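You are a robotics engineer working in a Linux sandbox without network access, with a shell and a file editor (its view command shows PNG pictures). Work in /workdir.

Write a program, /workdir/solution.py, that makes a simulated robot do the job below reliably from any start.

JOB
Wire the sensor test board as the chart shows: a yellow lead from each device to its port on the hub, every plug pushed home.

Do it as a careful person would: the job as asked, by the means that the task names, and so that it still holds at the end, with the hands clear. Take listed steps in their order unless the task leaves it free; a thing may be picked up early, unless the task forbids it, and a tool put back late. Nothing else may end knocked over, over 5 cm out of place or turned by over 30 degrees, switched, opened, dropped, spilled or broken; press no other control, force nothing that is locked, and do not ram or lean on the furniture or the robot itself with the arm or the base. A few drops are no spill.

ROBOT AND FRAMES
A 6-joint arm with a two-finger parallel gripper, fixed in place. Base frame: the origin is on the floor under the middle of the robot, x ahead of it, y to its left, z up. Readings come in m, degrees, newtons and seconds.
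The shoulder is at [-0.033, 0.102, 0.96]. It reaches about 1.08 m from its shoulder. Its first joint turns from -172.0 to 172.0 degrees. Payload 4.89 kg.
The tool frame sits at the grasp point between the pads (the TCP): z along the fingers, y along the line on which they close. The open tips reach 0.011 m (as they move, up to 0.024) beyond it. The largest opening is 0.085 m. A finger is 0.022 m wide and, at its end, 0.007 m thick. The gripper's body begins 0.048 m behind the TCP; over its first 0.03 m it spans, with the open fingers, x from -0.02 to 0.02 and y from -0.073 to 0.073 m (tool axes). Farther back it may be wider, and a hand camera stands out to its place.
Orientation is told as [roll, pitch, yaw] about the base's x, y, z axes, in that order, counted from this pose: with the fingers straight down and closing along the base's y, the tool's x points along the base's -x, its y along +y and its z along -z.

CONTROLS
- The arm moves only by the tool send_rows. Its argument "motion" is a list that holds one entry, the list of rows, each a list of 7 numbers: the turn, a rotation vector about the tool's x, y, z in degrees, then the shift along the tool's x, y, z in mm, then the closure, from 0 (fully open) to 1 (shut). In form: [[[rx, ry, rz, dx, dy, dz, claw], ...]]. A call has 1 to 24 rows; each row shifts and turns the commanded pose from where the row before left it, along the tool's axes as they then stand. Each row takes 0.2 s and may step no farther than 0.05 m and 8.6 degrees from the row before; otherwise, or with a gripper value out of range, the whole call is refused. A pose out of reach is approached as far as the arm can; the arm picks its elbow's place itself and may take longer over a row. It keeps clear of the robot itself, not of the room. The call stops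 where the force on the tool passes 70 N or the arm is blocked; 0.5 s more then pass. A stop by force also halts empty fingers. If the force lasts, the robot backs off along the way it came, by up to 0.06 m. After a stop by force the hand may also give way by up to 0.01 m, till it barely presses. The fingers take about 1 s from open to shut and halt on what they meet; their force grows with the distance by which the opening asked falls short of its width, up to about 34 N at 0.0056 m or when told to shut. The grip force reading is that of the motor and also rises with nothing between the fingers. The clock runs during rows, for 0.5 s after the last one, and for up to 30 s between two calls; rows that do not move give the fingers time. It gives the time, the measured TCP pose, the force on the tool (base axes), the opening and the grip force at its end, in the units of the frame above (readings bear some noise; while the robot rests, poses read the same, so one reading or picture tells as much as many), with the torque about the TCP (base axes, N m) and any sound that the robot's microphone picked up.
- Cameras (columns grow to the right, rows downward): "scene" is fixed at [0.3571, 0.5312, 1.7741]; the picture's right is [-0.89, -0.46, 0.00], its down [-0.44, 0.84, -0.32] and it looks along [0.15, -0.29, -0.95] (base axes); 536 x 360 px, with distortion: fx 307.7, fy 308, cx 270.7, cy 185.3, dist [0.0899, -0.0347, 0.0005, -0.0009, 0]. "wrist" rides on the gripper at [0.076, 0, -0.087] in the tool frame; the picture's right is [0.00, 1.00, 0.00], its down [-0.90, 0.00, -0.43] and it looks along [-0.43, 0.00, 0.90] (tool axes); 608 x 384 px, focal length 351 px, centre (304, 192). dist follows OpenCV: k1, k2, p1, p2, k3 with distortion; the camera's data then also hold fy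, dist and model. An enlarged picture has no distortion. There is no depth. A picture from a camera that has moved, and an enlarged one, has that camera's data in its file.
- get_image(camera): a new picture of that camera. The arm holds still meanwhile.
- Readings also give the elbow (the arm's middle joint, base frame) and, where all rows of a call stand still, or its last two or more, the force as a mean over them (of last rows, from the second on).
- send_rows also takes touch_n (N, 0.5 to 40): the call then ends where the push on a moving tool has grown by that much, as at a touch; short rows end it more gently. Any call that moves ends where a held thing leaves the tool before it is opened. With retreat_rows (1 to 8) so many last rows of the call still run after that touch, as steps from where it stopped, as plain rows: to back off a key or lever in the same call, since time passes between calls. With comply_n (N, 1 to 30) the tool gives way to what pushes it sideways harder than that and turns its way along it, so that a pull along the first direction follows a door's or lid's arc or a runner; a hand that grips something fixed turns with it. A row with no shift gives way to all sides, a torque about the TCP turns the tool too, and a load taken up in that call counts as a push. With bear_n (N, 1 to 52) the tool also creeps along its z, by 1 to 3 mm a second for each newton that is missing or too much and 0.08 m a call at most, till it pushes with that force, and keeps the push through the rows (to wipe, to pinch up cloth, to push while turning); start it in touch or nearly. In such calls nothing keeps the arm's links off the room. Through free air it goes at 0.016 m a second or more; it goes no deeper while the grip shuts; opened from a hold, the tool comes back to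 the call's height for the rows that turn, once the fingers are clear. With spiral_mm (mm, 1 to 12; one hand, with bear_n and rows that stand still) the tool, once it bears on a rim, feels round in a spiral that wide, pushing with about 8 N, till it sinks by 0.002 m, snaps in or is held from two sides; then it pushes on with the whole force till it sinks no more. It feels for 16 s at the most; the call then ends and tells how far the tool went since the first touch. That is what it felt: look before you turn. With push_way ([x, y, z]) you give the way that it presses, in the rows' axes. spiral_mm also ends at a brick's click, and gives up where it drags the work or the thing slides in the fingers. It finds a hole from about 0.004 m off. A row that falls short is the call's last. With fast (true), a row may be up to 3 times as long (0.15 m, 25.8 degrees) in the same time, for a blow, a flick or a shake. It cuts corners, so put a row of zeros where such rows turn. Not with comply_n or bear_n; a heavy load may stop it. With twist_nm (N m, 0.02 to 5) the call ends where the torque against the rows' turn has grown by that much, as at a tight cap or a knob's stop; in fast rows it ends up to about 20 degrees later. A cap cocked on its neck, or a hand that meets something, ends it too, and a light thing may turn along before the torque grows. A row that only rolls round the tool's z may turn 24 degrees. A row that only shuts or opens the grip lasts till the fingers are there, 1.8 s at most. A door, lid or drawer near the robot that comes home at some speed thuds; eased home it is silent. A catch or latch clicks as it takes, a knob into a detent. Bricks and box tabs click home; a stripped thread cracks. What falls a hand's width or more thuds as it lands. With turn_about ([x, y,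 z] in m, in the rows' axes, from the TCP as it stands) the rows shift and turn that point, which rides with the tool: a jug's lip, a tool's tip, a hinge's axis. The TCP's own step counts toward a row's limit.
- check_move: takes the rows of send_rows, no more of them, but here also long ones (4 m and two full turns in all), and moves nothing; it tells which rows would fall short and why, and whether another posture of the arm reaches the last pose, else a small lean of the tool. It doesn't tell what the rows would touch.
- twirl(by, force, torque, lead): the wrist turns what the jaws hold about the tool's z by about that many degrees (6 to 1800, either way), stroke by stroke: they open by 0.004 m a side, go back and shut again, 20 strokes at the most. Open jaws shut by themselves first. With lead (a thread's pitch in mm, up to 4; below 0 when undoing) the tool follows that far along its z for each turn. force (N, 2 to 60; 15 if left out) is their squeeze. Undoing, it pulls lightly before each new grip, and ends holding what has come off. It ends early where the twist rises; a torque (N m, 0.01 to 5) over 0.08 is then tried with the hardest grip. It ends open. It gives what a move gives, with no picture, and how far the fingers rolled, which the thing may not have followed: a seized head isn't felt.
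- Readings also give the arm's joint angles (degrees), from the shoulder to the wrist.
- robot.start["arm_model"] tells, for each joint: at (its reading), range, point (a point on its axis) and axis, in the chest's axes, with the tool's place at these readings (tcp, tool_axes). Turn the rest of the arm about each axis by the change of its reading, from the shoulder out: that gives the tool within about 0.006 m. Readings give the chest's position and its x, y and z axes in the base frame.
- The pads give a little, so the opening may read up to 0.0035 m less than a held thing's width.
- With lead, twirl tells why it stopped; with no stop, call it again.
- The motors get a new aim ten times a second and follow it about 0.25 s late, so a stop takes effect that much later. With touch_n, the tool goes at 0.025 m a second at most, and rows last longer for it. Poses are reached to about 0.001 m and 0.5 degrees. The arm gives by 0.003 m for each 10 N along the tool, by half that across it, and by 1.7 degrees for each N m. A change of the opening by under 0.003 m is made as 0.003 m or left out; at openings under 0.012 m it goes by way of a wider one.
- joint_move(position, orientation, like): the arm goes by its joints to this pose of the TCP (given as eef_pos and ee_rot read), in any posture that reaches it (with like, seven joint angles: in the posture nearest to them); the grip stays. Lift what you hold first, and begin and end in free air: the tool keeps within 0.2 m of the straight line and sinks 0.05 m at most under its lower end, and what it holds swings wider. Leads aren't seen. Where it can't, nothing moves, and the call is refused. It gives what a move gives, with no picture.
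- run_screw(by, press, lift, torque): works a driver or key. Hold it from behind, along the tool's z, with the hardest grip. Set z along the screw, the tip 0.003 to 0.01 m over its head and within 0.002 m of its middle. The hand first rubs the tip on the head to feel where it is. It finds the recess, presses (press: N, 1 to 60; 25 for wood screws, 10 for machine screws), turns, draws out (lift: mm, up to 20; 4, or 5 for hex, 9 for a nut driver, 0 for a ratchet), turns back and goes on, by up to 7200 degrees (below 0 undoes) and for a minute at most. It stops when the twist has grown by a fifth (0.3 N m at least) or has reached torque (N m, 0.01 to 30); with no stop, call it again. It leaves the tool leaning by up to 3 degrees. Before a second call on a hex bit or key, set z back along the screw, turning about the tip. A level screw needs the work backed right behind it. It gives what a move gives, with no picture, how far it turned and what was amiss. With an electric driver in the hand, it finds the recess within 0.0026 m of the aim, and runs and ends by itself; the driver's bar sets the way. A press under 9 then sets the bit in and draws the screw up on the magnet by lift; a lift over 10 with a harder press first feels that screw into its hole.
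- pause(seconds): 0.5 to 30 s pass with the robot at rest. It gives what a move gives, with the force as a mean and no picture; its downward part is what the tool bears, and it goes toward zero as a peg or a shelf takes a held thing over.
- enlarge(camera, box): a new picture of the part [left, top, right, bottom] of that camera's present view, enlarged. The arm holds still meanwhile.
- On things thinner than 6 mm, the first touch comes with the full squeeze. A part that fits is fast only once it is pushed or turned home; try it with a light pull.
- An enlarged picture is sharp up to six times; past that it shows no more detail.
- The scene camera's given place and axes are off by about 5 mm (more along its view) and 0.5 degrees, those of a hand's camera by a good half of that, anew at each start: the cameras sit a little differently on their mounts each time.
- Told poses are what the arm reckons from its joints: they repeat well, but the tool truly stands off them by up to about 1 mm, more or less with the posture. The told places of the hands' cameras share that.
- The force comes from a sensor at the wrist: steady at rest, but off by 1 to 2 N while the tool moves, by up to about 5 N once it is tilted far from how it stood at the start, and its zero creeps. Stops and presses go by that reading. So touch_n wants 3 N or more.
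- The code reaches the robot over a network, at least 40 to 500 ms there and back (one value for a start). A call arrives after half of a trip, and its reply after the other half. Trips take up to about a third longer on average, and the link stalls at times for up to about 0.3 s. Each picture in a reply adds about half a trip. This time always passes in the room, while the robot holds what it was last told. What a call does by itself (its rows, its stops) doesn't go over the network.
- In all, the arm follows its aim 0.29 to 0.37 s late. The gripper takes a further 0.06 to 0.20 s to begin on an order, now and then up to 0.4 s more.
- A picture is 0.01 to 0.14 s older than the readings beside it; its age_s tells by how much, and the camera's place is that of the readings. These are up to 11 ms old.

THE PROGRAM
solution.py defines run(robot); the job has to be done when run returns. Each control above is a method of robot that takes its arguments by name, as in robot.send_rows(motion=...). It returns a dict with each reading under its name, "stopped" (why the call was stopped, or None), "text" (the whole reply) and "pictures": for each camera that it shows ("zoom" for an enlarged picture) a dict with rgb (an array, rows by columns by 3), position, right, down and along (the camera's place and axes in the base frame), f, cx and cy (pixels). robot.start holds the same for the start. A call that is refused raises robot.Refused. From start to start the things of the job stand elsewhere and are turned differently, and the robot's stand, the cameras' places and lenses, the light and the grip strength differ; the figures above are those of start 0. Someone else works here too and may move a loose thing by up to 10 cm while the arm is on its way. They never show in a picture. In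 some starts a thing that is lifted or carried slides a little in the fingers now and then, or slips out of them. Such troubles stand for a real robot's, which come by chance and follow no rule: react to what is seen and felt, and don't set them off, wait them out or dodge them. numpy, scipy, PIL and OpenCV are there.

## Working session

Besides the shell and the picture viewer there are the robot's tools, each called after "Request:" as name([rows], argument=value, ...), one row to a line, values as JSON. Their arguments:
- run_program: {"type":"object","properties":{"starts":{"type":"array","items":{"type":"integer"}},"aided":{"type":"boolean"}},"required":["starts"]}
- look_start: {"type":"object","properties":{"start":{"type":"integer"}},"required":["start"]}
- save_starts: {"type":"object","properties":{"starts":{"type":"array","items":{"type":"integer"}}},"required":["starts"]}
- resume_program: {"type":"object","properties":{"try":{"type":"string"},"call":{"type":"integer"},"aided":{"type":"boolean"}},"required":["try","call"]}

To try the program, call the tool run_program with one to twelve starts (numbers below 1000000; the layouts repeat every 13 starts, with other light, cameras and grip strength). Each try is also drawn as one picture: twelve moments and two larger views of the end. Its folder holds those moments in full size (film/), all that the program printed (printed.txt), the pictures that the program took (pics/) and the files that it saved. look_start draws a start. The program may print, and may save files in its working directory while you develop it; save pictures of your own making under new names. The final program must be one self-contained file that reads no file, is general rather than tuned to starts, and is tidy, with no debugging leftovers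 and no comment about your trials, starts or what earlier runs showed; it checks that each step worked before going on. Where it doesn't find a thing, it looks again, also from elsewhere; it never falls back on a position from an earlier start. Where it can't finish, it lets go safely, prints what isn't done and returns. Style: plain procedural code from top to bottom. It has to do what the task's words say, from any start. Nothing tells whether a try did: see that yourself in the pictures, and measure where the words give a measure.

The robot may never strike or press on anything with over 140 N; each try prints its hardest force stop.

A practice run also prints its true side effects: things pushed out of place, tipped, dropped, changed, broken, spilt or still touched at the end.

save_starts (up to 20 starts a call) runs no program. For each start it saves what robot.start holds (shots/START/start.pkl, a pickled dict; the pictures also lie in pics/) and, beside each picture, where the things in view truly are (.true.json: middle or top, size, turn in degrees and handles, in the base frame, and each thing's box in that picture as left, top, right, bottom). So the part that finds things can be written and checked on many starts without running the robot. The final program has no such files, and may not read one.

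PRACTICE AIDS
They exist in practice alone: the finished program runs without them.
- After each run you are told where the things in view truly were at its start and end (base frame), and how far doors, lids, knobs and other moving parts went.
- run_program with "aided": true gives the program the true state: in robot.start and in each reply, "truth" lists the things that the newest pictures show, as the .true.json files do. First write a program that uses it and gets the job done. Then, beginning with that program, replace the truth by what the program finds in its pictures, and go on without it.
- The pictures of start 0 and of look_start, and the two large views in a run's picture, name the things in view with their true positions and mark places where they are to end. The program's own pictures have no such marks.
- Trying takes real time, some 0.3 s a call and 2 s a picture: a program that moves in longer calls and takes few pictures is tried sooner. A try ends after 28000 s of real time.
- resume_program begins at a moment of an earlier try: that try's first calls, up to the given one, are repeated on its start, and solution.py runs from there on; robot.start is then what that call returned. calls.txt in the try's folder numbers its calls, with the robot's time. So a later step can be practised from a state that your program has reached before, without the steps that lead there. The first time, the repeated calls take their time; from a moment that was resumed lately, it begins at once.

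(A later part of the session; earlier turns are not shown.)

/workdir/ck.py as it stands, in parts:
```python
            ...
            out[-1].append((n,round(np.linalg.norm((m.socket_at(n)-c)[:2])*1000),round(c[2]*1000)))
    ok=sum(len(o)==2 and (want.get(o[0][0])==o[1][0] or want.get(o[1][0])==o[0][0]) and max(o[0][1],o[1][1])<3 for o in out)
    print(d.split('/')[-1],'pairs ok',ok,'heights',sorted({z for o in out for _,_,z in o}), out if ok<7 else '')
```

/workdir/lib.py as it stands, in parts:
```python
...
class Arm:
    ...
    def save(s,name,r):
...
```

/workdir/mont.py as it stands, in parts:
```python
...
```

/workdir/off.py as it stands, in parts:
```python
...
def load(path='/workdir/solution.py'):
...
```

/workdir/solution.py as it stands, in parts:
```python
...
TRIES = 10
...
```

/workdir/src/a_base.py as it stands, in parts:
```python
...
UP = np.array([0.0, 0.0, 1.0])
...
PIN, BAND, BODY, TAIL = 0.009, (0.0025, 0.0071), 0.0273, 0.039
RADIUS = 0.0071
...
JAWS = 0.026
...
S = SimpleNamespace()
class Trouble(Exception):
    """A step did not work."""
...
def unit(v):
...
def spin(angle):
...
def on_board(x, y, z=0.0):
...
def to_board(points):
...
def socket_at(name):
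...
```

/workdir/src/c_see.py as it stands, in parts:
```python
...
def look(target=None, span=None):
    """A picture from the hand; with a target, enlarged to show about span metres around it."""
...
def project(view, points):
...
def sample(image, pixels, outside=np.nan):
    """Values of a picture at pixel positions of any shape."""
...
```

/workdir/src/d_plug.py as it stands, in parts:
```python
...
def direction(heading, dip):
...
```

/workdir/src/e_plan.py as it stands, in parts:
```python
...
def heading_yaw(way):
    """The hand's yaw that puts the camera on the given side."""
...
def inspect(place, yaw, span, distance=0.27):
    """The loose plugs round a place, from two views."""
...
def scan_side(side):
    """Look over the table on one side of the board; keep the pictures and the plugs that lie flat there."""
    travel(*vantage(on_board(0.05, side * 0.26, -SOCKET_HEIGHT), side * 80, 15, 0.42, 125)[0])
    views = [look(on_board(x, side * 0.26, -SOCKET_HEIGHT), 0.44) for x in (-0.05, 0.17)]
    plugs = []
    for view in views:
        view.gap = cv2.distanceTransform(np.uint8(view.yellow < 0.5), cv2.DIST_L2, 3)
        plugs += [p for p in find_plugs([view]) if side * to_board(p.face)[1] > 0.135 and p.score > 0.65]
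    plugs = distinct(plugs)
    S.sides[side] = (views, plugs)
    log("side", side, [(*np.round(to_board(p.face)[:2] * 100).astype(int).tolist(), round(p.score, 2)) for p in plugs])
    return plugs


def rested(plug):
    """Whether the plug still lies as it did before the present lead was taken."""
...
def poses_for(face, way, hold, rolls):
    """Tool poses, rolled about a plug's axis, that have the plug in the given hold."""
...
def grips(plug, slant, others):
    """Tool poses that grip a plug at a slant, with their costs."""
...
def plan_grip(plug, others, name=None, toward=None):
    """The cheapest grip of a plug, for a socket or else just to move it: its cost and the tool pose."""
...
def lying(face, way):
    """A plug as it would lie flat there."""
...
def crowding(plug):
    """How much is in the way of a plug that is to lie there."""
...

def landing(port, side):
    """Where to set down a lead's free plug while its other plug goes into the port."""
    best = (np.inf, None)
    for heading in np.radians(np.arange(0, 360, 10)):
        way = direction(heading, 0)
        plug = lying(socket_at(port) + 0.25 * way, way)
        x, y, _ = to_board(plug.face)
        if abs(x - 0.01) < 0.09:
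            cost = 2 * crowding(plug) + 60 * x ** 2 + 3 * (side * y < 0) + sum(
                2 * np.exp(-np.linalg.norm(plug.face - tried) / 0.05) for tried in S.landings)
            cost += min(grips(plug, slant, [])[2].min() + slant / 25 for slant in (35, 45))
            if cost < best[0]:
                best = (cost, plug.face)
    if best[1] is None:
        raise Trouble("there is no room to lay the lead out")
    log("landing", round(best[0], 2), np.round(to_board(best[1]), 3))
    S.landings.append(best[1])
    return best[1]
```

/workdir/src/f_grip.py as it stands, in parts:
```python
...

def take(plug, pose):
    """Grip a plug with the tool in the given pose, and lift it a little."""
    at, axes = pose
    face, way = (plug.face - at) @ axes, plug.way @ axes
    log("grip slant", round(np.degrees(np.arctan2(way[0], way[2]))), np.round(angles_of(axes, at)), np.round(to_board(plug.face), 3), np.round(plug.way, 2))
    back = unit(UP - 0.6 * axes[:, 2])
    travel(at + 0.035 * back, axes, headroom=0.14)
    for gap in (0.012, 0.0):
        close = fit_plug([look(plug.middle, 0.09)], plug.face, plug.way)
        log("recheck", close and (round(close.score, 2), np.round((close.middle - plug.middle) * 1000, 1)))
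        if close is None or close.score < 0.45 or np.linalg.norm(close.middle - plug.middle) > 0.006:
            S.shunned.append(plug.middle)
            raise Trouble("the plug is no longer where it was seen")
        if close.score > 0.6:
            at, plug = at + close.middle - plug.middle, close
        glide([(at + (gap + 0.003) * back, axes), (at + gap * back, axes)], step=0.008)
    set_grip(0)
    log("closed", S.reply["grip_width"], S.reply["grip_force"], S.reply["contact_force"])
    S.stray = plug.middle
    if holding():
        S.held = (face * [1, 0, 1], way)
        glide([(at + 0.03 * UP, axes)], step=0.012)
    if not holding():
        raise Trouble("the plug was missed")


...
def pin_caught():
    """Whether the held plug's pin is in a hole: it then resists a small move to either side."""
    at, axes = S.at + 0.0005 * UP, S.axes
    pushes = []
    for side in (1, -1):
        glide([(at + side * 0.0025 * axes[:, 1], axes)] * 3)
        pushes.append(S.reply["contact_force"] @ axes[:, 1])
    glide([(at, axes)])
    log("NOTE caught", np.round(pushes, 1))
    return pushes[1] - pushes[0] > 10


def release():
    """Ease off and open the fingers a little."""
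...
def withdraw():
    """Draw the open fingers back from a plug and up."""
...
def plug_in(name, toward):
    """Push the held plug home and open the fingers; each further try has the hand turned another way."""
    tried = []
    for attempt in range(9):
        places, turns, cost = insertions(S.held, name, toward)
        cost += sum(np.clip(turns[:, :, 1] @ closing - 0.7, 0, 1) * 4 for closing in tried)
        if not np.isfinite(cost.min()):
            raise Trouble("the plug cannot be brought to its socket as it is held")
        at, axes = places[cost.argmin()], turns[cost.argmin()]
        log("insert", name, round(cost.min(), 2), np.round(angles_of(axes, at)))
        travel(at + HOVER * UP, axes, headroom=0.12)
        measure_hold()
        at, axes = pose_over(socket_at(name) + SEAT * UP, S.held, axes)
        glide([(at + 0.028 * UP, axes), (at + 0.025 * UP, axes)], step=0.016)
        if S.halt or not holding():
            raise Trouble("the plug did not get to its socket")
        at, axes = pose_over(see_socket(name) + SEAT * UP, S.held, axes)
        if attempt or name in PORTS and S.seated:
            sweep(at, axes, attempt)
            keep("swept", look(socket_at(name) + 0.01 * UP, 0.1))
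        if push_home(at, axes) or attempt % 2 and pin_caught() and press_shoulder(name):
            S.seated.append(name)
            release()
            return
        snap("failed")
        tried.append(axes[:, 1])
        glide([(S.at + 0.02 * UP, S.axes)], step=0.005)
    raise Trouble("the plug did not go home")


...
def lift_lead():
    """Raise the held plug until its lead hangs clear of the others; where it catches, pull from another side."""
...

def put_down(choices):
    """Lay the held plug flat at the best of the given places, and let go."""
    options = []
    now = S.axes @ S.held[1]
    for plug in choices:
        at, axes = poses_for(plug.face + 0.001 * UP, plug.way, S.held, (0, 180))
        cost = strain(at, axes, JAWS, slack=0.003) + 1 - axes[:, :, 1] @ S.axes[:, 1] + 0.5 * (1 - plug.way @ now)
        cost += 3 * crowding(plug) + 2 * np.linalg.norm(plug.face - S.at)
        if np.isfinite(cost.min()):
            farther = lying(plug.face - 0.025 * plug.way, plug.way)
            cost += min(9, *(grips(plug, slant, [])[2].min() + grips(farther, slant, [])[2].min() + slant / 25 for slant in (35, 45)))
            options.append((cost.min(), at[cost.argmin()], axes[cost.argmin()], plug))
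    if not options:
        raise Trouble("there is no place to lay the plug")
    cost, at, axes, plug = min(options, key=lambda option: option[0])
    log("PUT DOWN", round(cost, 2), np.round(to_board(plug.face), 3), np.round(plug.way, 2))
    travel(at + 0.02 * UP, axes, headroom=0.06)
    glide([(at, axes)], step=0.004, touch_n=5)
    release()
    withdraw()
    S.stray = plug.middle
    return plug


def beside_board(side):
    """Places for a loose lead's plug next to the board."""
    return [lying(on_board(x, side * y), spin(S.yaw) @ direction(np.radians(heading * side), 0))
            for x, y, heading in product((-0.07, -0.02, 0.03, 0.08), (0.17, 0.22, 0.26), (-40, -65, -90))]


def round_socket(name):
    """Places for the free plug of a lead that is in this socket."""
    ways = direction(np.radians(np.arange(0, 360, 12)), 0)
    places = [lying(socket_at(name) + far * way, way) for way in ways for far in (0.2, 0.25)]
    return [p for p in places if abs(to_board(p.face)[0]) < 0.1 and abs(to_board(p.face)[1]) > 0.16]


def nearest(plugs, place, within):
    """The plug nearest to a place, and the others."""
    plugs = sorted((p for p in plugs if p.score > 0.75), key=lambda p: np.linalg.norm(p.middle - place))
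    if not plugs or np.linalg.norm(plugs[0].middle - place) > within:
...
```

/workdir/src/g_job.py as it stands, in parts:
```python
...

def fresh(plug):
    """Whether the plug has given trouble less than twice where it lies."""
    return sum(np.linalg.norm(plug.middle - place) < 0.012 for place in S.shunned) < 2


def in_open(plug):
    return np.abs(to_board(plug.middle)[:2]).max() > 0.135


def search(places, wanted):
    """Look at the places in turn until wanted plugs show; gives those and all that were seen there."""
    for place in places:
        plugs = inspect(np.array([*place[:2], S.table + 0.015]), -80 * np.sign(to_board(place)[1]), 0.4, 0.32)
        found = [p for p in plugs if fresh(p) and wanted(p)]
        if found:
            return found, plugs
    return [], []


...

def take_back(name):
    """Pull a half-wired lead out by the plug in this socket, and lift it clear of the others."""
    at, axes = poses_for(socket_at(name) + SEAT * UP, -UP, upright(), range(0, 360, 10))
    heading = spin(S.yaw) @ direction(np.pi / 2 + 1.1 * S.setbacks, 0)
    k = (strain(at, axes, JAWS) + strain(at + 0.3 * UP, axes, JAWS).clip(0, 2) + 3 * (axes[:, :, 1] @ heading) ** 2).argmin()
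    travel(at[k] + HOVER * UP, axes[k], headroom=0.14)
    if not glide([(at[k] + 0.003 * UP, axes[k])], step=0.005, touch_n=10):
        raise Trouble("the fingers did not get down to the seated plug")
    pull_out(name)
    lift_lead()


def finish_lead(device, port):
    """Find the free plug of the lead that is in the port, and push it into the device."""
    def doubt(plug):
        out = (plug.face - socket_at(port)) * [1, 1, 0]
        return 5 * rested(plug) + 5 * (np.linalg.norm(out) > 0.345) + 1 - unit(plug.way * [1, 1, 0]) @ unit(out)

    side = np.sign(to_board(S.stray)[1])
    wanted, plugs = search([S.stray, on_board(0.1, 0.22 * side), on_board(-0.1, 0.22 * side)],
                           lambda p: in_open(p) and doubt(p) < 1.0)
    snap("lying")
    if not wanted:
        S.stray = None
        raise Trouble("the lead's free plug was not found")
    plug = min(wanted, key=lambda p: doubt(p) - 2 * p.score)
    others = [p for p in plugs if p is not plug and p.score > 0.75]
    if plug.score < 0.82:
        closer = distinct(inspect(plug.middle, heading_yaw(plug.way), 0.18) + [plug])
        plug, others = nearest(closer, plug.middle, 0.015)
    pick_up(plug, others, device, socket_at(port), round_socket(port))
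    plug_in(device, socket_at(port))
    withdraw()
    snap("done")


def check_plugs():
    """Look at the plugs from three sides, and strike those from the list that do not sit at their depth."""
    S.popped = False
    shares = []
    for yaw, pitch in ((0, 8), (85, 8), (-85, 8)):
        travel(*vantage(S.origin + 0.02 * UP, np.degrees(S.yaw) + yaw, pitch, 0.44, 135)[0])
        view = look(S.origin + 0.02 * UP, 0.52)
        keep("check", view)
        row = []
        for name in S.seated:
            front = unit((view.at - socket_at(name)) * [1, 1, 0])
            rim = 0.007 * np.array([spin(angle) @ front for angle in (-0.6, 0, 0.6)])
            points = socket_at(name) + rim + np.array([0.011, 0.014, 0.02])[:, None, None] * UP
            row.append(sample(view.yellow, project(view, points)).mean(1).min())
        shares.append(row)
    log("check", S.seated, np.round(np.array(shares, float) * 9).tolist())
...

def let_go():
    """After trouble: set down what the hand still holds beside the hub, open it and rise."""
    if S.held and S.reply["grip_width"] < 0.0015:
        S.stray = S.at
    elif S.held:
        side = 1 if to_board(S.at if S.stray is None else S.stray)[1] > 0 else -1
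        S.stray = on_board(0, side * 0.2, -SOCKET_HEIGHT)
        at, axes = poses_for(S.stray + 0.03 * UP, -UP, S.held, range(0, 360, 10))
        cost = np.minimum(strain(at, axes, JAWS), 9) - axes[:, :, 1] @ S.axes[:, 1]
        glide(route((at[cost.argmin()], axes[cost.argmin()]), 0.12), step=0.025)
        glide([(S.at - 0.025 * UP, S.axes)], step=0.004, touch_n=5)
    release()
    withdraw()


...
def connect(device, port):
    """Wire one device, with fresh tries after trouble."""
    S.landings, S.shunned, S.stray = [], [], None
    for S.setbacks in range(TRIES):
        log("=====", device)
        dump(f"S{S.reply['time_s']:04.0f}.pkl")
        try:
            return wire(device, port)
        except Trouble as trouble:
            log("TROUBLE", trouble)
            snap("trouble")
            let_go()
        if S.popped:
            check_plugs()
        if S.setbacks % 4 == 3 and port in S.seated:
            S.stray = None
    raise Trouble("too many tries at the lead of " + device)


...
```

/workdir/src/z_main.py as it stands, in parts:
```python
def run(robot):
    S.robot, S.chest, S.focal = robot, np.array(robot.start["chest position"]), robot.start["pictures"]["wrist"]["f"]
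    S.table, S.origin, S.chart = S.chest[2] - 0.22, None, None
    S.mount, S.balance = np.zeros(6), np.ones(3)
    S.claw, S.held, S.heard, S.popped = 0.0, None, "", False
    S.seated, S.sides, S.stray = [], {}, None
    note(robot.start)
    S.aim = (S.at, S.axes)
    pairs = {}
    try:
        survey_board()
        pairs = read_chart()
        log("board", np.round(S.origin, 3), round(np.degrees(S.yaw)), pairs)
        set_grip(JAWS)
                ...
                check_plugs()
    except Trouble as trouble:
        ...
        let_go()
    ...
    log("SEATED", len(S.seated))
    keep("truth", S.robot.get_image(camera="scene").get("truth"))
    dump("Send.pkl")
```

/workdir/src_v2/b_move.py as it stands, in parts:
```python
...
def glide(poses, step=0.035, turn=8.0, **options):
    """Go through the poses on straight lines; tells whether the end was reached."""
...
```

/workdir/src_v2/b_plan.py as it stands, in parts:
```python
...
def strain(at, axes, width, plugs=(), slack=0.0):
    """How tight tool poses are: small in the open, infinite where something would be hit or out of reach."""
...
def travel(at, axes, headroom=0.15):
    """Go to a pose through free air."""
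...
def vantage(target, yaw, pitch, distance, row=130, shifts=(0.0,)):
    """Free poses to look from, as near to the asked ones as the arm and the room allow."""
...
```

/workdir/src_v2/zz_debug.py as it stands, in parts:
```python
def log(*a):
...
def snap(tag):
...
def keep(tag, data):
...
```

View /workdir/v/m.png

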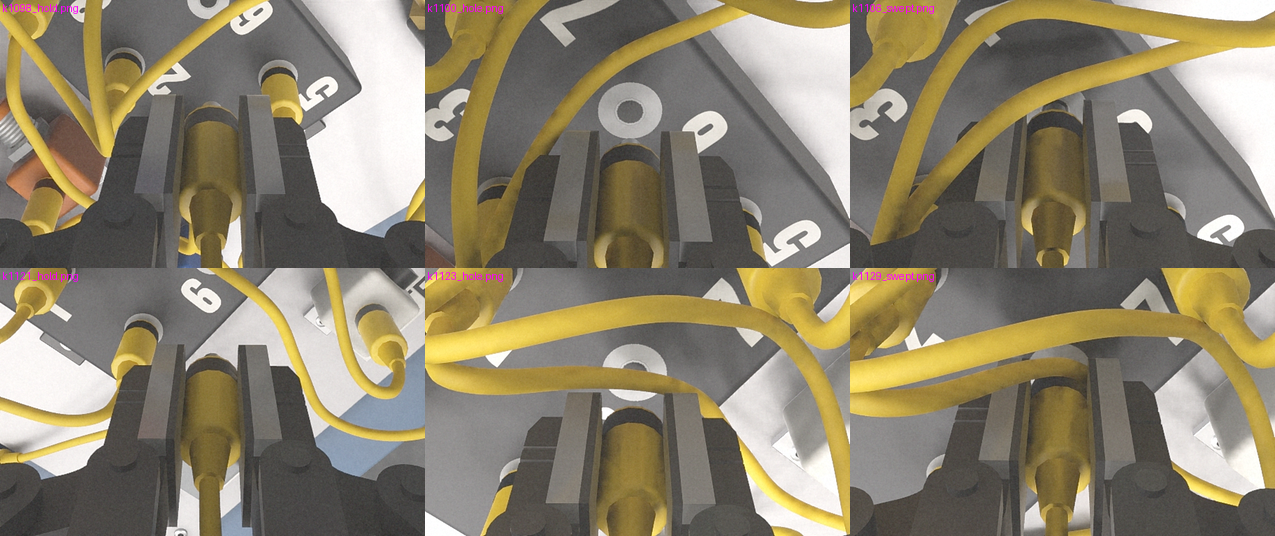

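```bash
cd /workdir && python3 - <<'E'
p='src/e_plan.py'; s=open(p).read()
s=s.replace("if side * to_board(p.face)[1] > 0.135 and p.score > 0.65]","if side * to_board(p.face)[1] > 0.135]")
a=s.index('def landing')
s=s[:a]+'''def awkwardness(plug):
    """How hard a plug that is left there will be to grip at a slant, though it may settle a little differently."""
    settled = [lying(plug.face - back * plug.way, spin(turn) @ plug.way)
               for back, turn in ((0, 0), (0.02, 0), (0, 0.35), (0, -0.35))]
    return np.mean([min(5, *(grips(p, slant, [])[2].min() + slant / 25 for slant in (35, 45))) for p in settled])


def landing(port, side):
    """Where to set down a lead's free plug while its other plug goes into the port."""
    def cost(plug):
        x, y, _ = to_board(plug.face)
        return (2 * crowding(plug) + awkwardness(plug) + 40 * x ** 2 + 5 * (side * y < 0)
                + sum(2 * np.exp(-np.linalg.norm(plug.face - tried) / 0.05) for tried in S.landings))

    places = [lying(socket_at(port) + 0.25 * way, way) for way in direction(np.radians(np.arange(0, 360, 8)), 0)]
    spot = min((p for p in places if abs(to_board(p.face)[0] - 0.005) < 0.095), key=cost).face
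    log("landing", np.round(to_board(spot), 3))
    S.landings.append(spot)
    return spot


def slide_in(plug, others):
    """For a plug with others close by: a grip from above, and a start in line with it from which the fingers push those aside."""
    at, axes, cost = grips(plug, 90, [])
    for ahead in (0.045, 0.06, -0.05, -0.07):
        start = ahead * unit(plug.way * [1, 1, 0])
        total = cost + strain(at + start, axes, JAWS, others, 0.001) + strain(at + start / 2, axes, JAWS, slack=0.001)
        if np.isfinite(total.min()):
            return (at[total.argmin()], axes[total.argmin()]), start
    return None, None


'''
open(p,'w').write(s)

p='src/f_grip.py'; s=open(p).read()
s=s.replace('''def take(plug, pose):
    """Grip a plug with the tool in the given pose, and lift it a little."""''','''def take(plug, pose, start=0 * UP):
    """Grip a plug with the tool in the given pose, coming down at an offset from there, and lift it a little."""''')
s=s.replace("travel(at + 0.035 * back, axes, headroom=0.14)","travel(at + start + 0.035 * back, axes, headroom=0.14)")
s=s.replace('''        glide([(at + (gap + 0.003) * back, axes), (at + gap * back, axes)], step=0.008)
''','''        glide([(at + start + (gap + 0.003) * back, axes), (at + start + gap * back, axes)], step=0.008)
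    if start.any():
        glide([(at, axes)], step=0.004, touch_n=8)
''')
s=s.replace("at + side * 0.0025 * axes[:, 1]","at + side * 0.003 * axes[:, 1]").replace("pushes[1] - pushes[0] > 10","pushes[1] - pushes[0] > 9")
s=s.replace("or attempt % 2 and pin_caught() and","or pin_caught() and")
a=s.index('def put_down')
s=s[:a]+'''def put_down(choices):
    """Lay the held plug flat at the best of the given places, and let go."""
    options = []
    now = S.axes @ S.held[1]
    for plug in choices:
        at, axes = poses_for(plug.face + 0.001 * UP, plug.way, S.held, (0, 180))
        cost = strain(at, axes, JAWS, slack=0.003) + 0.4 * (2 - axes[:, :, 1] @ S.axes[:, 1] - plug.way @ now)
        if np.isfinite(cost.min()):
            cost += 2 * crowding(plug) + 2 * np.linalg.norm(plug.face - S.at) + awkwardness(plug) + sum(
                np.exp(-np.linalg.norm(plug.face - tried) / 0.02) for tried in S.landings)
            options.append((cost.min(), at[cost.argmin()], axes[cost.argmin()], plug))
    if not options:
        raise Trouble("there is no place to lay the plug")
    cost, at, axes, plug = min(options, key=lambda option: option[0])
    log("PUT DOWN", round(cost, 2), np.round(to_board(plug.face), 3), np.round(plug.way, 2))
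    travel(at + 0.02 * UP, axes, headroom=0.06)
    glide([(at, axes)], step=0.004, touch_n=5)
    release()
    withdraw()
    S.stray = plug.middle
    S.landings.append(plug.face)
    return plug


def beside_board(side):
    """Places for a loose lead's plug next to the board."""
    return [lying(on_board(x, side * y), spin(S.yaw) @ direction(np.radians(heading * side), 0))
            for x, y, heading in product((-0.07, -0.02, 0.03, 0.08), (0.22, 0.26), (-40, -65, -90))]


def round_socket(name, side):
    """Places on one side of the board for the free plug of a lead that is in this socket."""
    ways = direction(np.radians(np.arange(0, 360, 12)), 0)
    places = [lying(socket_at(name) + 0.215 * way + TAIL * spin(turn) @ way, spin(turn) @ way)
              for way in ways for turn in (0, 0.45, -0.45, 0.9, -0.9)]
    return [p for p in places if abs(to_board(p.face)[0]) < 0.12 and side * to_board(p.face)[1] > 0.16]


def confirm(plugs, within=0.02):
    """The first of the plugs that a close look bears out and the others round it, or None."""
    for plug in filter(fresh, plugs):
        seen = [p for p in inspect(plug.middle, heading_yaw(plug.way), 0.2) if p.score > 0.65]
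        seen.sort(key=lambda p: np.linalg.norm(p.middle - plug.middle))
        if seen and seen[0].score > 0.72 and np.linalg.norm(seen[0].middle - plug.middle) < within:
            return seen[0], seen[1:]
        if not seen and getattr(plug, "score", 0) > 0.78 and plug.views > 1:
            return plug, []
        S.shunned += [plug.middle] * 2
    return None


def pick_up(plug, others, name, toward, places):
    """Grip a plug so that it can go into the socket; one that lies badly is first moved to one of the places."""
    for _ in range(4):
        pose = plan_grip(plug, others, name, toward)[1]
        if pose:
            return take(plug, pose)
        pose, start = plan_grip(plug, others)[1], 0 * UP
        if pose is None:
            pose, start = slide_in(plug, others)
        if pose is None:
            break
        take(plug, pose, start)
        found = confirm([put_down(places)], 0.08)
        if not found:
            raise Trouble("the plug is not where it was put")
        plug, others = found
    S.shunned += [plug.middle] * 2
    raise Trouble("the plug cannot be gripped where it lies")


'''
open(p,'w').write(s)

p='src/g_job.py'; s=open(p).read()
a=s.index('def search'); b=s.index('def take_back')
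s=s[:a]+'''def search(places, doubt):
    """Look at the places in turn for a plug whose doubt is under 1; gives it and the others round it, or None."""
    for place in places:
        plugs = inspect(np.array([*place[:2], S.table + 0.015]), -80 * np.sign(to_board(place)[1]), 0.4, 0.32)
        found = confirm(sorted((p for p in plugs if doubt(p) < 1), key=lambda p: doubt(p) - 2 * p.score))
        if found:
            return found
    return None


def take_lead(first, port, side):
    """Grip a loose lead by a plug; gives the spot for its other plug."""
    found = None
    if S.stray is not None:
        found = search([S.stray], lambda p: rested(p) or not in_open(p))
    plugs = scan_side(side)
    spot = landing(port, side)

    def cost(plug):
        grip = plan_grip(plug, [p for p in plugs if p is not plug], first, spot)[0]
        return min(grip, 5) + 8 * np.linalg.norm(plug.face - spot) + 10 * max(0.8 - plug.score, 0)

    found = found or confirm(sorted(plugs, key=cost))
    if not found:
        plugs = scan_side(-side)
        found = confirm(sorted(plugs, key=cost))
    everywhere = [on_board(x, y) for y in (0.3, -0.3, 0.1, -0.1, 0.42, -0.42) for x in (-0.07, 0.15)]
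    found = found or search(everywhere, lambda p: 0.5 * (not in_open(p)))
    if not found:
        S.shunned.clear()
        raise Trouble("no loose lead was found")
    plug, others = found
    pick_up(plug, others, first, spot, beside_board(np.sign(to_board(plug.face)[1])))
    if not rested(plug):
        lift_lead()
    return spot


'''+s[b:]
a=s.index('def finish_lead'); b=s.index('def let_go')
s=s[:a]+'''def finish_lead(device, port):
    """Find the free plug of the lead that is in the port, and push it into the device."""
    def doubt(plug):
        out = (plug.face - socket_at(port)) * [1, 1, 0]
        unlikely = rested(plug) or not in_open(plug) or np.linalg.norm(out) > 0.345
        return unlikely + 0.7 * (1 - unit(plug.way * [1, 1, 0]) @ unit(out))

    side = np.sign(to_board(S.stray)[1])
    found = search([S.stray, on_board(0.1, 0.22 * side), on_board(-0.1, 0.22 * side)], doubt)
    snap("lying")
    if not found:
        S.stray = None
        raise Trouble("the lead's free plug was not found")
    pick_up(*found, device, socket_at(port), round_socket(port, side))
    plug_in(device, socket_at(port))
    withdraw()
    snap("done")


def check_plugs():
    """Look at the sockets from three sides, and strike those from the list in which no plug stands."""
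    S.popped = False
    shares = []
    for yaw, pitch in ((0, 8), (85, 8), (-85, 8)):
        travel(*vantage(S.origin + 0.02 * UP, np.degrees(S.yaw) + yaw, pitch, 0.44, 135)[0])
        view = look(S.origin + 0.02 * UP, 0.52)
        keep("check", view)
        row = []
        for name in S.seated:
            front = unit((view.at - socket_at(name)) * [1, 1, 0])
            rim = RADIUS * np.array([spin(angle) @ front for angle in (-0.6, 0, 0.6)])
            points = socket_at(name) + rim + np.array([0.014, 0.019, 0.024])[:, None, None] * UP
            row.append(sample(view.yellow, project(view, points)).mean())
        shares.append(row)
    log("check", S.seated, np.round(np.array(shares, float) * 9).astype(int).tolist())
    S.seated = [name for name, seen in zip(S.seated, np.transpose(shares)) if np.sum(seen < 0.45) < 2]


'''+s[b:]
a=s.index('def fresh'); b=s.index('def in_open')
fresh=s[a:b]; s=s[:a]+s[b:]
open(p,'w').write(s)
p='src/f_grip.py'; s=open(p).read()
s=s.replace("def confirm(",fresh+"def confirm(")
open(p,'w').write(s)
p='src/z_main.py'; s=open(p).read()
s=s.replace('get_image(camera="scene")','get_image(camera="wrist")')
open(p,'w').write(s)
E
sed -i 's/max(o\[0\]\[1\],o\[1\]\[1\])<3/max(o[0][1],o[1][1])<5/' ck.py
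python3 build.py z_main.py; cat > t5.py <<'E'
import off,pickle,glob,numpy as np
m=off.load()
# check statistic on all stored check pictures: seated plugs, and the empty port 4
lo=[];em=[]
for d in sorted(glob.glob('runs/02[0-3]_start*')):
    fs=sorted(glob.glob(d+'/k*check.pkl'))
    if not fs: continue
    vars(m.S).update(pickle.load(open(sorted(glob.glob(d+'/S0*.pkl'))[-1],'rb')))
    for i in range(0,len(fs),3):
        R={}
        for f in fs[i:i+3]:
            v=pickle.load(open(f,'rb'))
            for name in m.SOCKETS:
                front = m.unit((v.at - m.socket_at(name)) * [1, 1, 0])
                rim = m.RADIUS * np.array([m.spin(a) @ front for a in (-0.6, 0, 0.6)])
                pts = m.socket_at(name) + rim + np.array([0.014, 0.019, 0.024])[:, None, None] * m.UP
                R.setdefault(name,[]).append(round(float(m.sample(v.yellow, m.project(v, pts)).mean()),1))
        print(d[5:],fs[i][-14:-10],{k:v for k,v in R.items() if sorted(v)[1]<0.85 or k==4})
E
python3 t5.py; grep -E 'found|landing|lying|TROU' runs/023_start6/log.txt | awk -F'[][]' '$2>=236 && $2<=305' | cut -c1-220
```

```text
020_start0 0904 {4: [0.0, 0.0, 0.0]}
020_start1 0943 {4: [0.0, 0.0, 0.0]}
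022_start2 1180 {4: [0.0, 0.0, 0.0]}
022_start3 1437 {4: [0.0, 0.0, 0.0]}
022_start4 0875 {4: [0.0, 0.3, 0.0]}
022_start5 0950 {4: [0.0, 0.0, 0.0], 'NEST B': [0.9, 0.8, 0.8]}
023_start7 0878 {4: [0.9, 0.7, 1.0], 6: [0.0, 0.0, 0.0], 8: [0.0, 0.0, 0.0], 'AIR': [0.0, 0.0, 0.0]}
023_start7 1194 {4: [0.3, 0.0, 0.9]}
023_start7 2074 {4: [0.4, 0.0, 1.0], 'NEST B': [0.2, 0.4, 0.4]}
023_start8 0945 {4: [0.7, 0.0, 0.1]}
023_start9 0954 {4: [0.2, 0.0, 0.7]}
[236] landing 3.16 [ 0.064  0.301 -0.031]
[242] found [(-6, 24, -3, -107, 0, 0.97), (-9, 25, -3, -107, 0, 0.97), (-7, 24, 3, -106, -1, 0.63)]
[293] found [(17, 26, -3, -104, 0, 0.86), (21, 25, -3, -104, 0, 0.84)]
[298] found [(17, 26, -3, -104, 0, 0.86), (21, 25, -3, -104, 0, 0.86)]
[303] found []
[303] TROUBLE the lead's free plug was not found
```

```bash
cd /workdir && python3 pt.py 023_start6 3 0.7 290-304 >/dev/null; ls runs/023_start6/s03*; python3 - <<'E'
from PIL import Image
a=Image.open('/workdir/v/m.png'); b=Image.open('/workdir/runs/023_start6/s0303_lying.png')
c=Image.new('RGB',(a.width+b.width,max(a.height,b.height))); c.paste(a,(0,0)); c.paste(b,(a.width,0)); c.save('/workdir/v/m.png')
E
```

```text
runs/023_start6/s0303_lying.png
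runs/023_start6/s0303_trouble.png
runs/023_start6/s0376_lying.png
```

View /workdir/v/m.png

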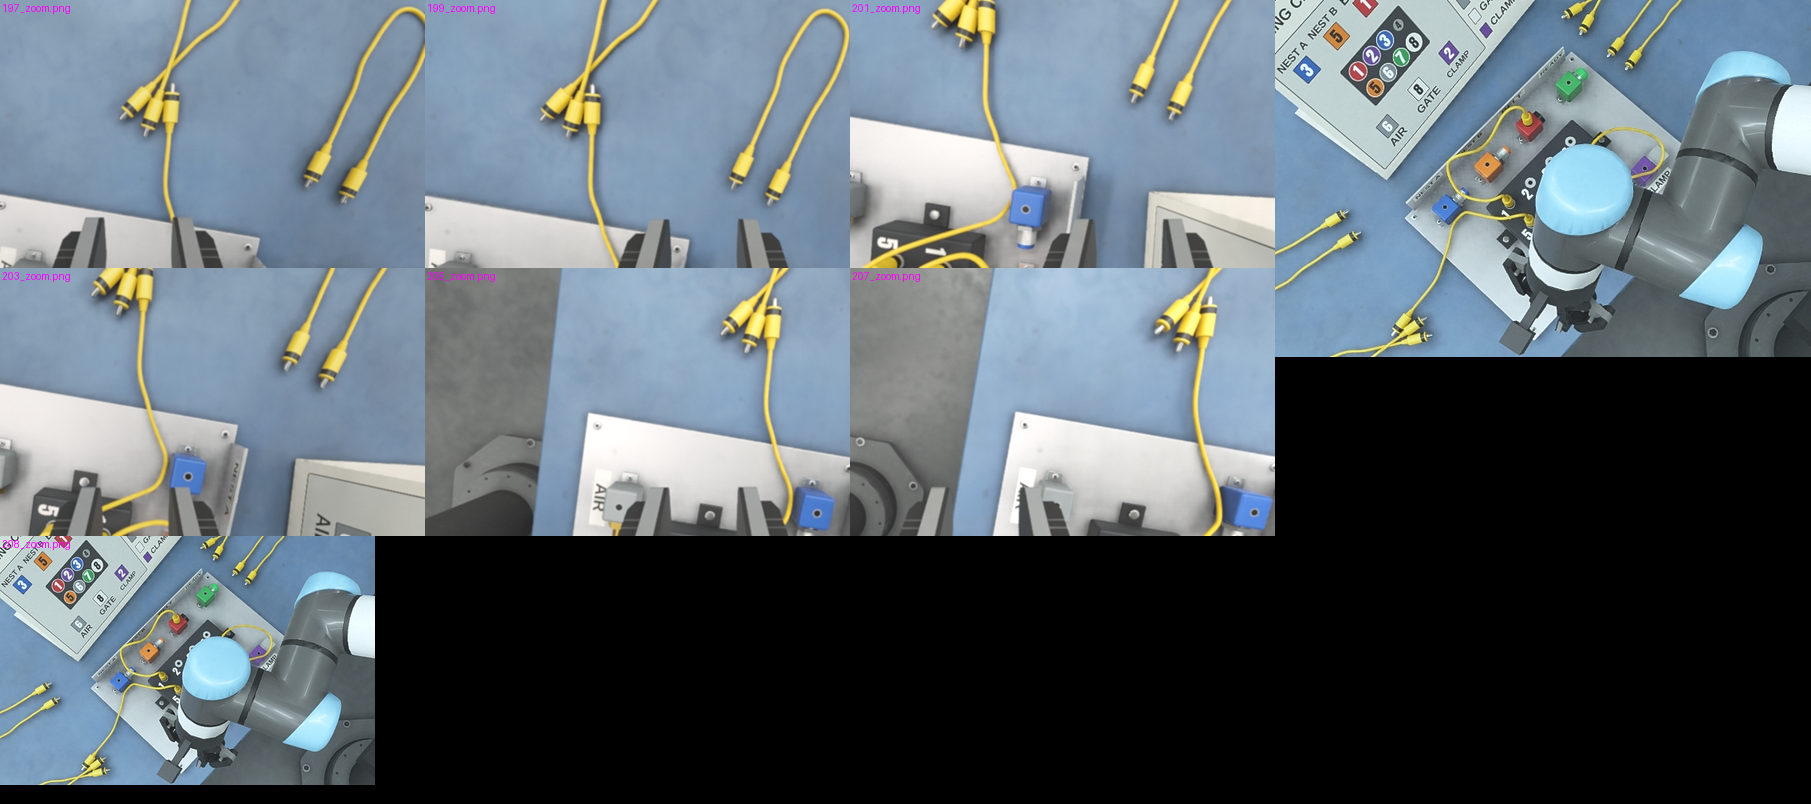

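```bash
cd /workdir && python3 - <<'E'
p='src/g_job.py'; s=open(p).read()
s=s.replace("return unlikely + 0.7 * (1 - unit(plug.way * [1, 1, 0]) @ unit(out))","return unlikely + 1 - unit(plug.way * [1, 1, 0]) @ unit(out)")
s=s.replace("    if not rested(plug):\n        lift_lead()","    if S.setbacks:\n        lift_lead()")
s=s.replace("    for S.setbacks in range(TRIES):\n","    for attempt in range(TRIES):\n")
s=s.replace('''            snap("trouble")
''','''            snap("trouble")
            S.setbacks += 1
''')
s=s.replace("if S.setbacks % 4 == 3 and port","if attempt % 4 == 3 and port")
s=s.replace('''def check_plugs():
    """Look at the sockets from three sides, and strike those from the list in which no plug stands."""
    S.popped = False
    shares = []
    for yaw, pitch in ((0, 8), (85, 8), (-85, 8)):
        travel(*vantage(S.origin + 0.02 * UP, np.degrees(S.yaw) + yaw, pitch, 0.44, 135)[0])
''','''def empty_sockets(yaws, pitch):
    """Those of the sockets thought to be filled in which no plug shows, as seen from three sides."""
    shares = []
    for yaw in yaws:
        travel(*vantage(S.origin + 0.02 * UP, np.degrees(S.yaw) + yaw, pitch, 0.44, 135)[0])
''')
s=s.replace('''    S.seated = [name for name, seen in zip(S.seated, np.transpose(shares)) if np.sum(seen < 0.45) < 2]
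''','''    return [name for name, seen in zip(S.seated, np.transpose(shares)) if np.sum(seen < 0.5) >= 2]


def check_plugs():
    """Strike the plugs that have come out from the list; if one was heard to, look twice for it."""
    empty = empty_sockets((0, 85, -85), 8)
    if S.popped and not empty:
        empty = empty_sockets((-45, 45, 120), -12)
    S.seated, S.popped = [name for name in S.seated if name not in empty], False
''')
open(p,'w').write(s)
p='src/z_main.py'; s=open(p).read()
s=s.replace("S.seated, S.sides, S.stray = [], {}, None","S.seated, S.sides, S.stray, S.setbacks = [], {}, None, 0")
open(p,'w').write(s)
E
python3 build.py z_main.py; python3 -m pyflakes solution.py 2>/dev/null | head; python3 t2.py 2>&1 | head -3; cat > t6.py <<'E'
import off,pickle,time,numpy as np
m=off.load()
for run,f,port,side in (('023_start7','S0667.pkl',3,1),('023_start8','S0508.pkl',2,-1),('023_start9','S0803.pkl',6,1)):
    vars(m.S).update(pickle.load(open(f'runs/{run}/{f}','rb'))); m.S.landings=[]; m.log=lambda *a:0
    t=time.time(); sp=m.landing(port,side); print(np.round(m.to_board(sp),3),round(time.time()-t,1))
    t=time.time(); o=sorted((m.awkwardness(p),*np.round(m.to_board(p.face)[:2],2),round(np.degrees(np.arctan2(p.way[1],p.way[0])))) for p in m.round_socket(port,side)); print(len(o),np.round(o[:3],2).tolist(),round(time.time()-t,1))
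E
python3 t6.py
```

```text
[502] 0.9 [(3, 279, -31, -100, 0.78), (-18, 290, -31, -125, 0.75)]
[503] 0.9 [(3, 279, -31, -100, 0.79), (-18, 290, -31, -125, 0.74)]
[509, 511] 2.5 [(-18, 290, -28, -125, 0.63), (5, 281, -31, -81, 0.59)]
[-0.004  0.227 -0.031] 0.6
25 [[1.99, -0.08, 0.2, 160.0], [2.69, -0.02, 0.22, 122.0], [2.71, -0.07, 0.21, 134.0]] 1.4
[-0.004 -0.227 -0.031] 0.6
25 [[2.23, -0.08, -0.2, -160.0], [2.67, 0.08, -0.21, -32.0], [2.69, -0.0, -0.23, -96.0]] 1.2
[-0.082  0.265 -0.031] 0.7
25 [[1.79, -0.08, 0.26, 148.0], [1.84, -0.06, 0.27, 122.0], [1.89, -0.12, 0.25, 134.0]] 1.5
```

Request:
run_program(starts=[6,7,10,11], aided=true)

```text
start 6: the program ran to its end; ended at 3828 s after 1844 calls; force stops 0; side effects: none; picture: runs/024_start6/film.png
truly, at the start (base frame, m): yellow lead middle [0.512, 0.56, 0.743]; yellow plug middle [0.464, 0.47, 0.747], turned -9.0 degrees; yellow plug middle [0.502, 0.459, 0.747], turned 151.0 degrees; yellow lead middle [0.59, 0.62, 0.744]; yellow plug middle [0.553, 0.517, 0.747], turned 162.0 degrees; yellow plug middle [0.59, 0.527, 0.747], turned -179.0 degrees; yellow lead middle [0.643, 0.613, 0.744]; yellow plug middle [0.646, 0.513, 0.747], turned 14.0 degrees; yellow plug middle [0.683, 0.518, 0.747], turned 15.0 degrees; yellow lead middle [0.773, 0.571, 0.743]; yellow plug middle [0.729, 0.48, 0.747], turned -8.0 degrees; yellow plug middle [0.767, 0.47, 0.747], turned 157.0 degrees; yellow lead middle [0.527, -0.163, 0.743]; yellow plug middle [0.516, -0.061, 0.747], turned 3.0 degrees; yellow plug middle [0.556, -0.065, 0.747], turned 161.0 degrees; yellow lead middle [0.637, -0.132, 0.743]
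truly, at the end (base frame, m): yellow lead middle [0.608, 0.307, 0.829]; yellow plug middle [0.645, 0.255, 0.792], turned -70.0 degrees; yellow plug middle [0.534, 0.276, 0.792], turned -81.0 degrees; yellow lead middle [0.634, 0.224, 0.808]; yellow plug middle [0.645, 0.165, 0.792], turned 10.0 degrees; yellow plug middle [0.578, 0.276, 0.792], turned 159.0 degrees; yellow lead middle [0.626, 0.315, 0.794]; yellow plug middle [0.581, 0.316, 0.768], turned 130.0 degrees; yellow plug middle [0.675, 0.231, 0.754], turned -162.0 degrees; yellow lead middle [0.591, 0.268, 0.87]; yellow plug middle [0.578, 0.188, 0.793], turned -42.0 degrees; yellow plug middle [0.645, 0.344, 0.792], turned 125.0 degrees; yellow lead middle [0.504, 0.125, 0.828]; yellow plug middle [0.533, 0.144, 0.792], turned -78.0 degrees; yellow plug middle [0.465, 0.21, 0.792], turned -91.0 degrees; yellow lead middle [0.553, 0.101, 0.836]
Stopped: too many tries at the lead of AIR
Not done: the lead of AIR

start 7: the program ran to its end; ended at 1793 s after 915 calls; force stops 0; side effects: none; picture: runs/024_start7/film.png
truly, at the start (base frame, m): yellow lead middle [0.453, 0.705, 0.743]; yellow plug middle [0.421, 0.609, 0.747], turned -1.0 degrees; yellow plug middle [0.46, 0.604, 0.747], turned 163.0 degrees; yellow lead middle [0.581, 0.694, 0.745]; yellow plug middle [0.52, 0.611, 0.747], turned 154.0 degrees; yellow plug middle [0.557, 0.596, 0.747], turned 162.0 degrees; yellow lead middle [0.608, 0.643, 0.743]; yellow plug middle [0.6, 0.542, 0.747], turned 16.0 degrees; yellow plug middle [0.639, 0.546, 0.747], turned 176.0 degrees; yellow lead middle [0.741, 0.687, 0.743]; yellow plug middle [0.687, 0.601, 0.747], turned -14.0 degrees; yellow plug middle [0.725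, 0.587, 0.747], turned 150.0 degrees; yellow lead middle [0.437, -0.04, 0.743]; yellow plug middle [0.466, 0.058, 0.747], turned 161.0 degrees; yellow lead middle [0.592, -0.082, 0.743]; yellow plug middle [0.555, 0.013, 0.747], turned 19.0 degrees
truly, at the end (base frame, m): yellow lead middle [0.589, 0.35, 0.832]; yellow plug middle [0.528, 0.376, 0.792], turned -75.0 degrees; yellow plug middle [0.595, 0.265, 0.793], turned -40.0 degrees; yellow lead middle [0.519, 0.385, 0.829]; yellow plug middle [0.595, 0.445, 0.792], turned -69.0 degrees; yellow plug middle [0.527, 0.288, 0.792], turned 161.0 degrees; yellow lead middle [0.539, 0.409, 0.811]; yellow plug middle [0.483, 0.376, 0.792], turned -105.0 degrees; yellow plug middle [0.595, 0.355, 0.792], turned 95.0 degrees; yellow lead middle [0.495, 0.408, 0.833]; yellow plug middle [0.415, 0.42, 0.792], turned -157.0 degrees; yellow plug middle [0.483, 0.333, 0.792], turned 14.0 degrees; yellow lead middle [0.559, 0.251, 0.832]; yellow plug middle [0.595, 0.175, 0.792], turned 173.0 degrees; yellow plug middle [0.483, 0.288, 0.792], turned -80.0 degrees; yellow lead middle [0.468, 0.237, 0.83]

start 10: the program ran to its end; ended at 916 s after 505 calls; force stops 0; side effects: none; picture: runs/024_start10/film.png
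truly, at the start (base frame, m): yellow lead middle [0.447, 0.63, 0.743]; yellow plug middle [0.462, 0.53, 0.747], turned 28.0 degrees; yellow plug middle [0.499, 0.543, 0.747], turned -168.0 degrees; yellow lead middle [0.639, 0.656, 0.743]; yellow plug middle [0.594, 0.564, 0.747], turned -8.0 degrees; yellow plug middle [0.632, 0.554, 0.747], turned 156.0 degrees; yellow lead middle [0.783, 0.503, 0.743]; yellow plug middle [0.811, 0.405, 0.747], turned 38.0 degrees; yellow plug middle [0.847, 0.424, 0.747], turned -166.0 degrees; yellow lead middle [0.756, 0.635, 0.743]; yellow plug middle [0.781, 0.536, 0.747], turned 32.0 degrees; yellow plug middle [0.819, 0.555, 0.747], turned -164.0 degrees; yellow lead middle [0.559, -0.129, 0.743]; yellow plug middle [0.538, -0.029, 0.747], turned 9.0 degrees; yellow plug middle [0.578, -0.029, 0.747], turned 167.0 degrees; yellow lead middle [0.661, -0.072, 0.743]
truly, at the end (base frame, m): yellow lead middle [0.62, 0.273, 0.808]; yellow plug middle [0.695, 0.215, 0.792], turned -114.0 degrees; yellow plug middle [0.627, 0.326, 0.792], turned -69.0 degrees; yellow lead middle [0.55, 0.347, 0.811]; yellow plug middle [0.584, 0.283, 0.792], turned -128.0 degrees; yellow plug middle [0.514, 0.371, 0.793], turned -163.0 degrees; yellow lead middle [0.691, 0.308, 0.838]; yellow plug middle [0.695, 0.396, 0.792], turned 67.0 degrees; yellow plug middle [0.627, 0.238, 0.792], turned -52.0 degrees; yellow lead middle [0.635, 0.353, 0.805]; yellow plug middle [0.583, 0.327, 0.794], turned -83.0 degrees; yellow plug middle [0.695, 0.305, 0.792], turned 104.0 degrees; yellow lead middle [0.53, 0.18, 0.803]; yellow plug middle [0.514, 0.261, 0.793], turned -1.0 degrees; yellow plug middle [0.583, 0.194, 0.792], turned -71.0 degrees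; yellow lead middle [0.606, 0.148, 0.823]

start 11: the program ran to its end; ended at 981 s after 523 calls; force stops 0; side effects: none; picture: runs/024_start11/film.png
truly, at the start (base frame, m): yellow lead middle [0.455, 0.565, 0.743]; yellow plug middle [0.46, 0.464, 0.747], turned 21.0 degrees; yellow plug middle [0.499, 0.474, 0.747], turned -175.0 degrees; yellow lead middle [0.557, 0.567, 0.743]; yellow plug middle [0.546, 0.466, 0.747], turned 12.0 degrees; yellow plug middle [0.586, 0.47, 0.747], turned 176.0 degrees; yellow lead middle [0.689, 0.573, 0.743]; yellow plug middle [0.629, 0.491, 0.747], turned -18.0 degrees; yellow plug middle [0.665, 0.474, 0.747], turned 146.0 degrees; yellow lead middle [0.769, 0.582, 0.743]; yellow plug middle [0.72, 0.493, 0.747], turned -11.0 degrees; yellow plug middle [0.757, 0.481, 0.747], turned 153.0 degrees; yellow lead middle [0.56, -0.144, 0.743]; yellow plug middle [0.496, -0.064, 0.747], turned 36.0 degrees; yellow plug middle [0.532, -0.046, 0.747], turned -166.0 degrees; yellow lead middle [0.656, -0.14, 0.743]
truly, at the end (base frame, m): yellow lead middle [0.584, 0.239, 0.859]; yellow plug middle [0.645, 0.165, 0.792], turned -114.0 degrees; yellow plug middle [0.577, 0.275, 0.792], turned -81.0 degrees; yellow lead middle [0.624, 0.271, 0.818]; yellow plug middle [0.534, 0.276, 0.792], turned -108.0 degrees; yellow plug middle [0.645, 0.255, 0.792], turned 176.0 degrees; yellow lead middle [0.571, 0.278, 0.81]; yellow plug middle [0.577, 0.188, 0.792], turned -48.0 degrees; yellow plug middle [0.645, 0.345, 0.792], turned 106.0 degrees; yellow lead middle [0.501, 0.288, 0.799]; yellow plug middle [0.533, 0.232, 0.792], turned -130.0 degrees; yellow plug middle [0.465, 0.32, 0.792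], turned -162.0 degrees; yellow lead middle [0.611, 0.138, 0.818]; yellow plug middle [0.645, 0.075, 0.792], turned 177.0 degrees; yellow plug middle [0.533, 0.187, 0.792], turned -79.0 degrees; yellow lead middle [0.519, 0.134, 0.834]
```

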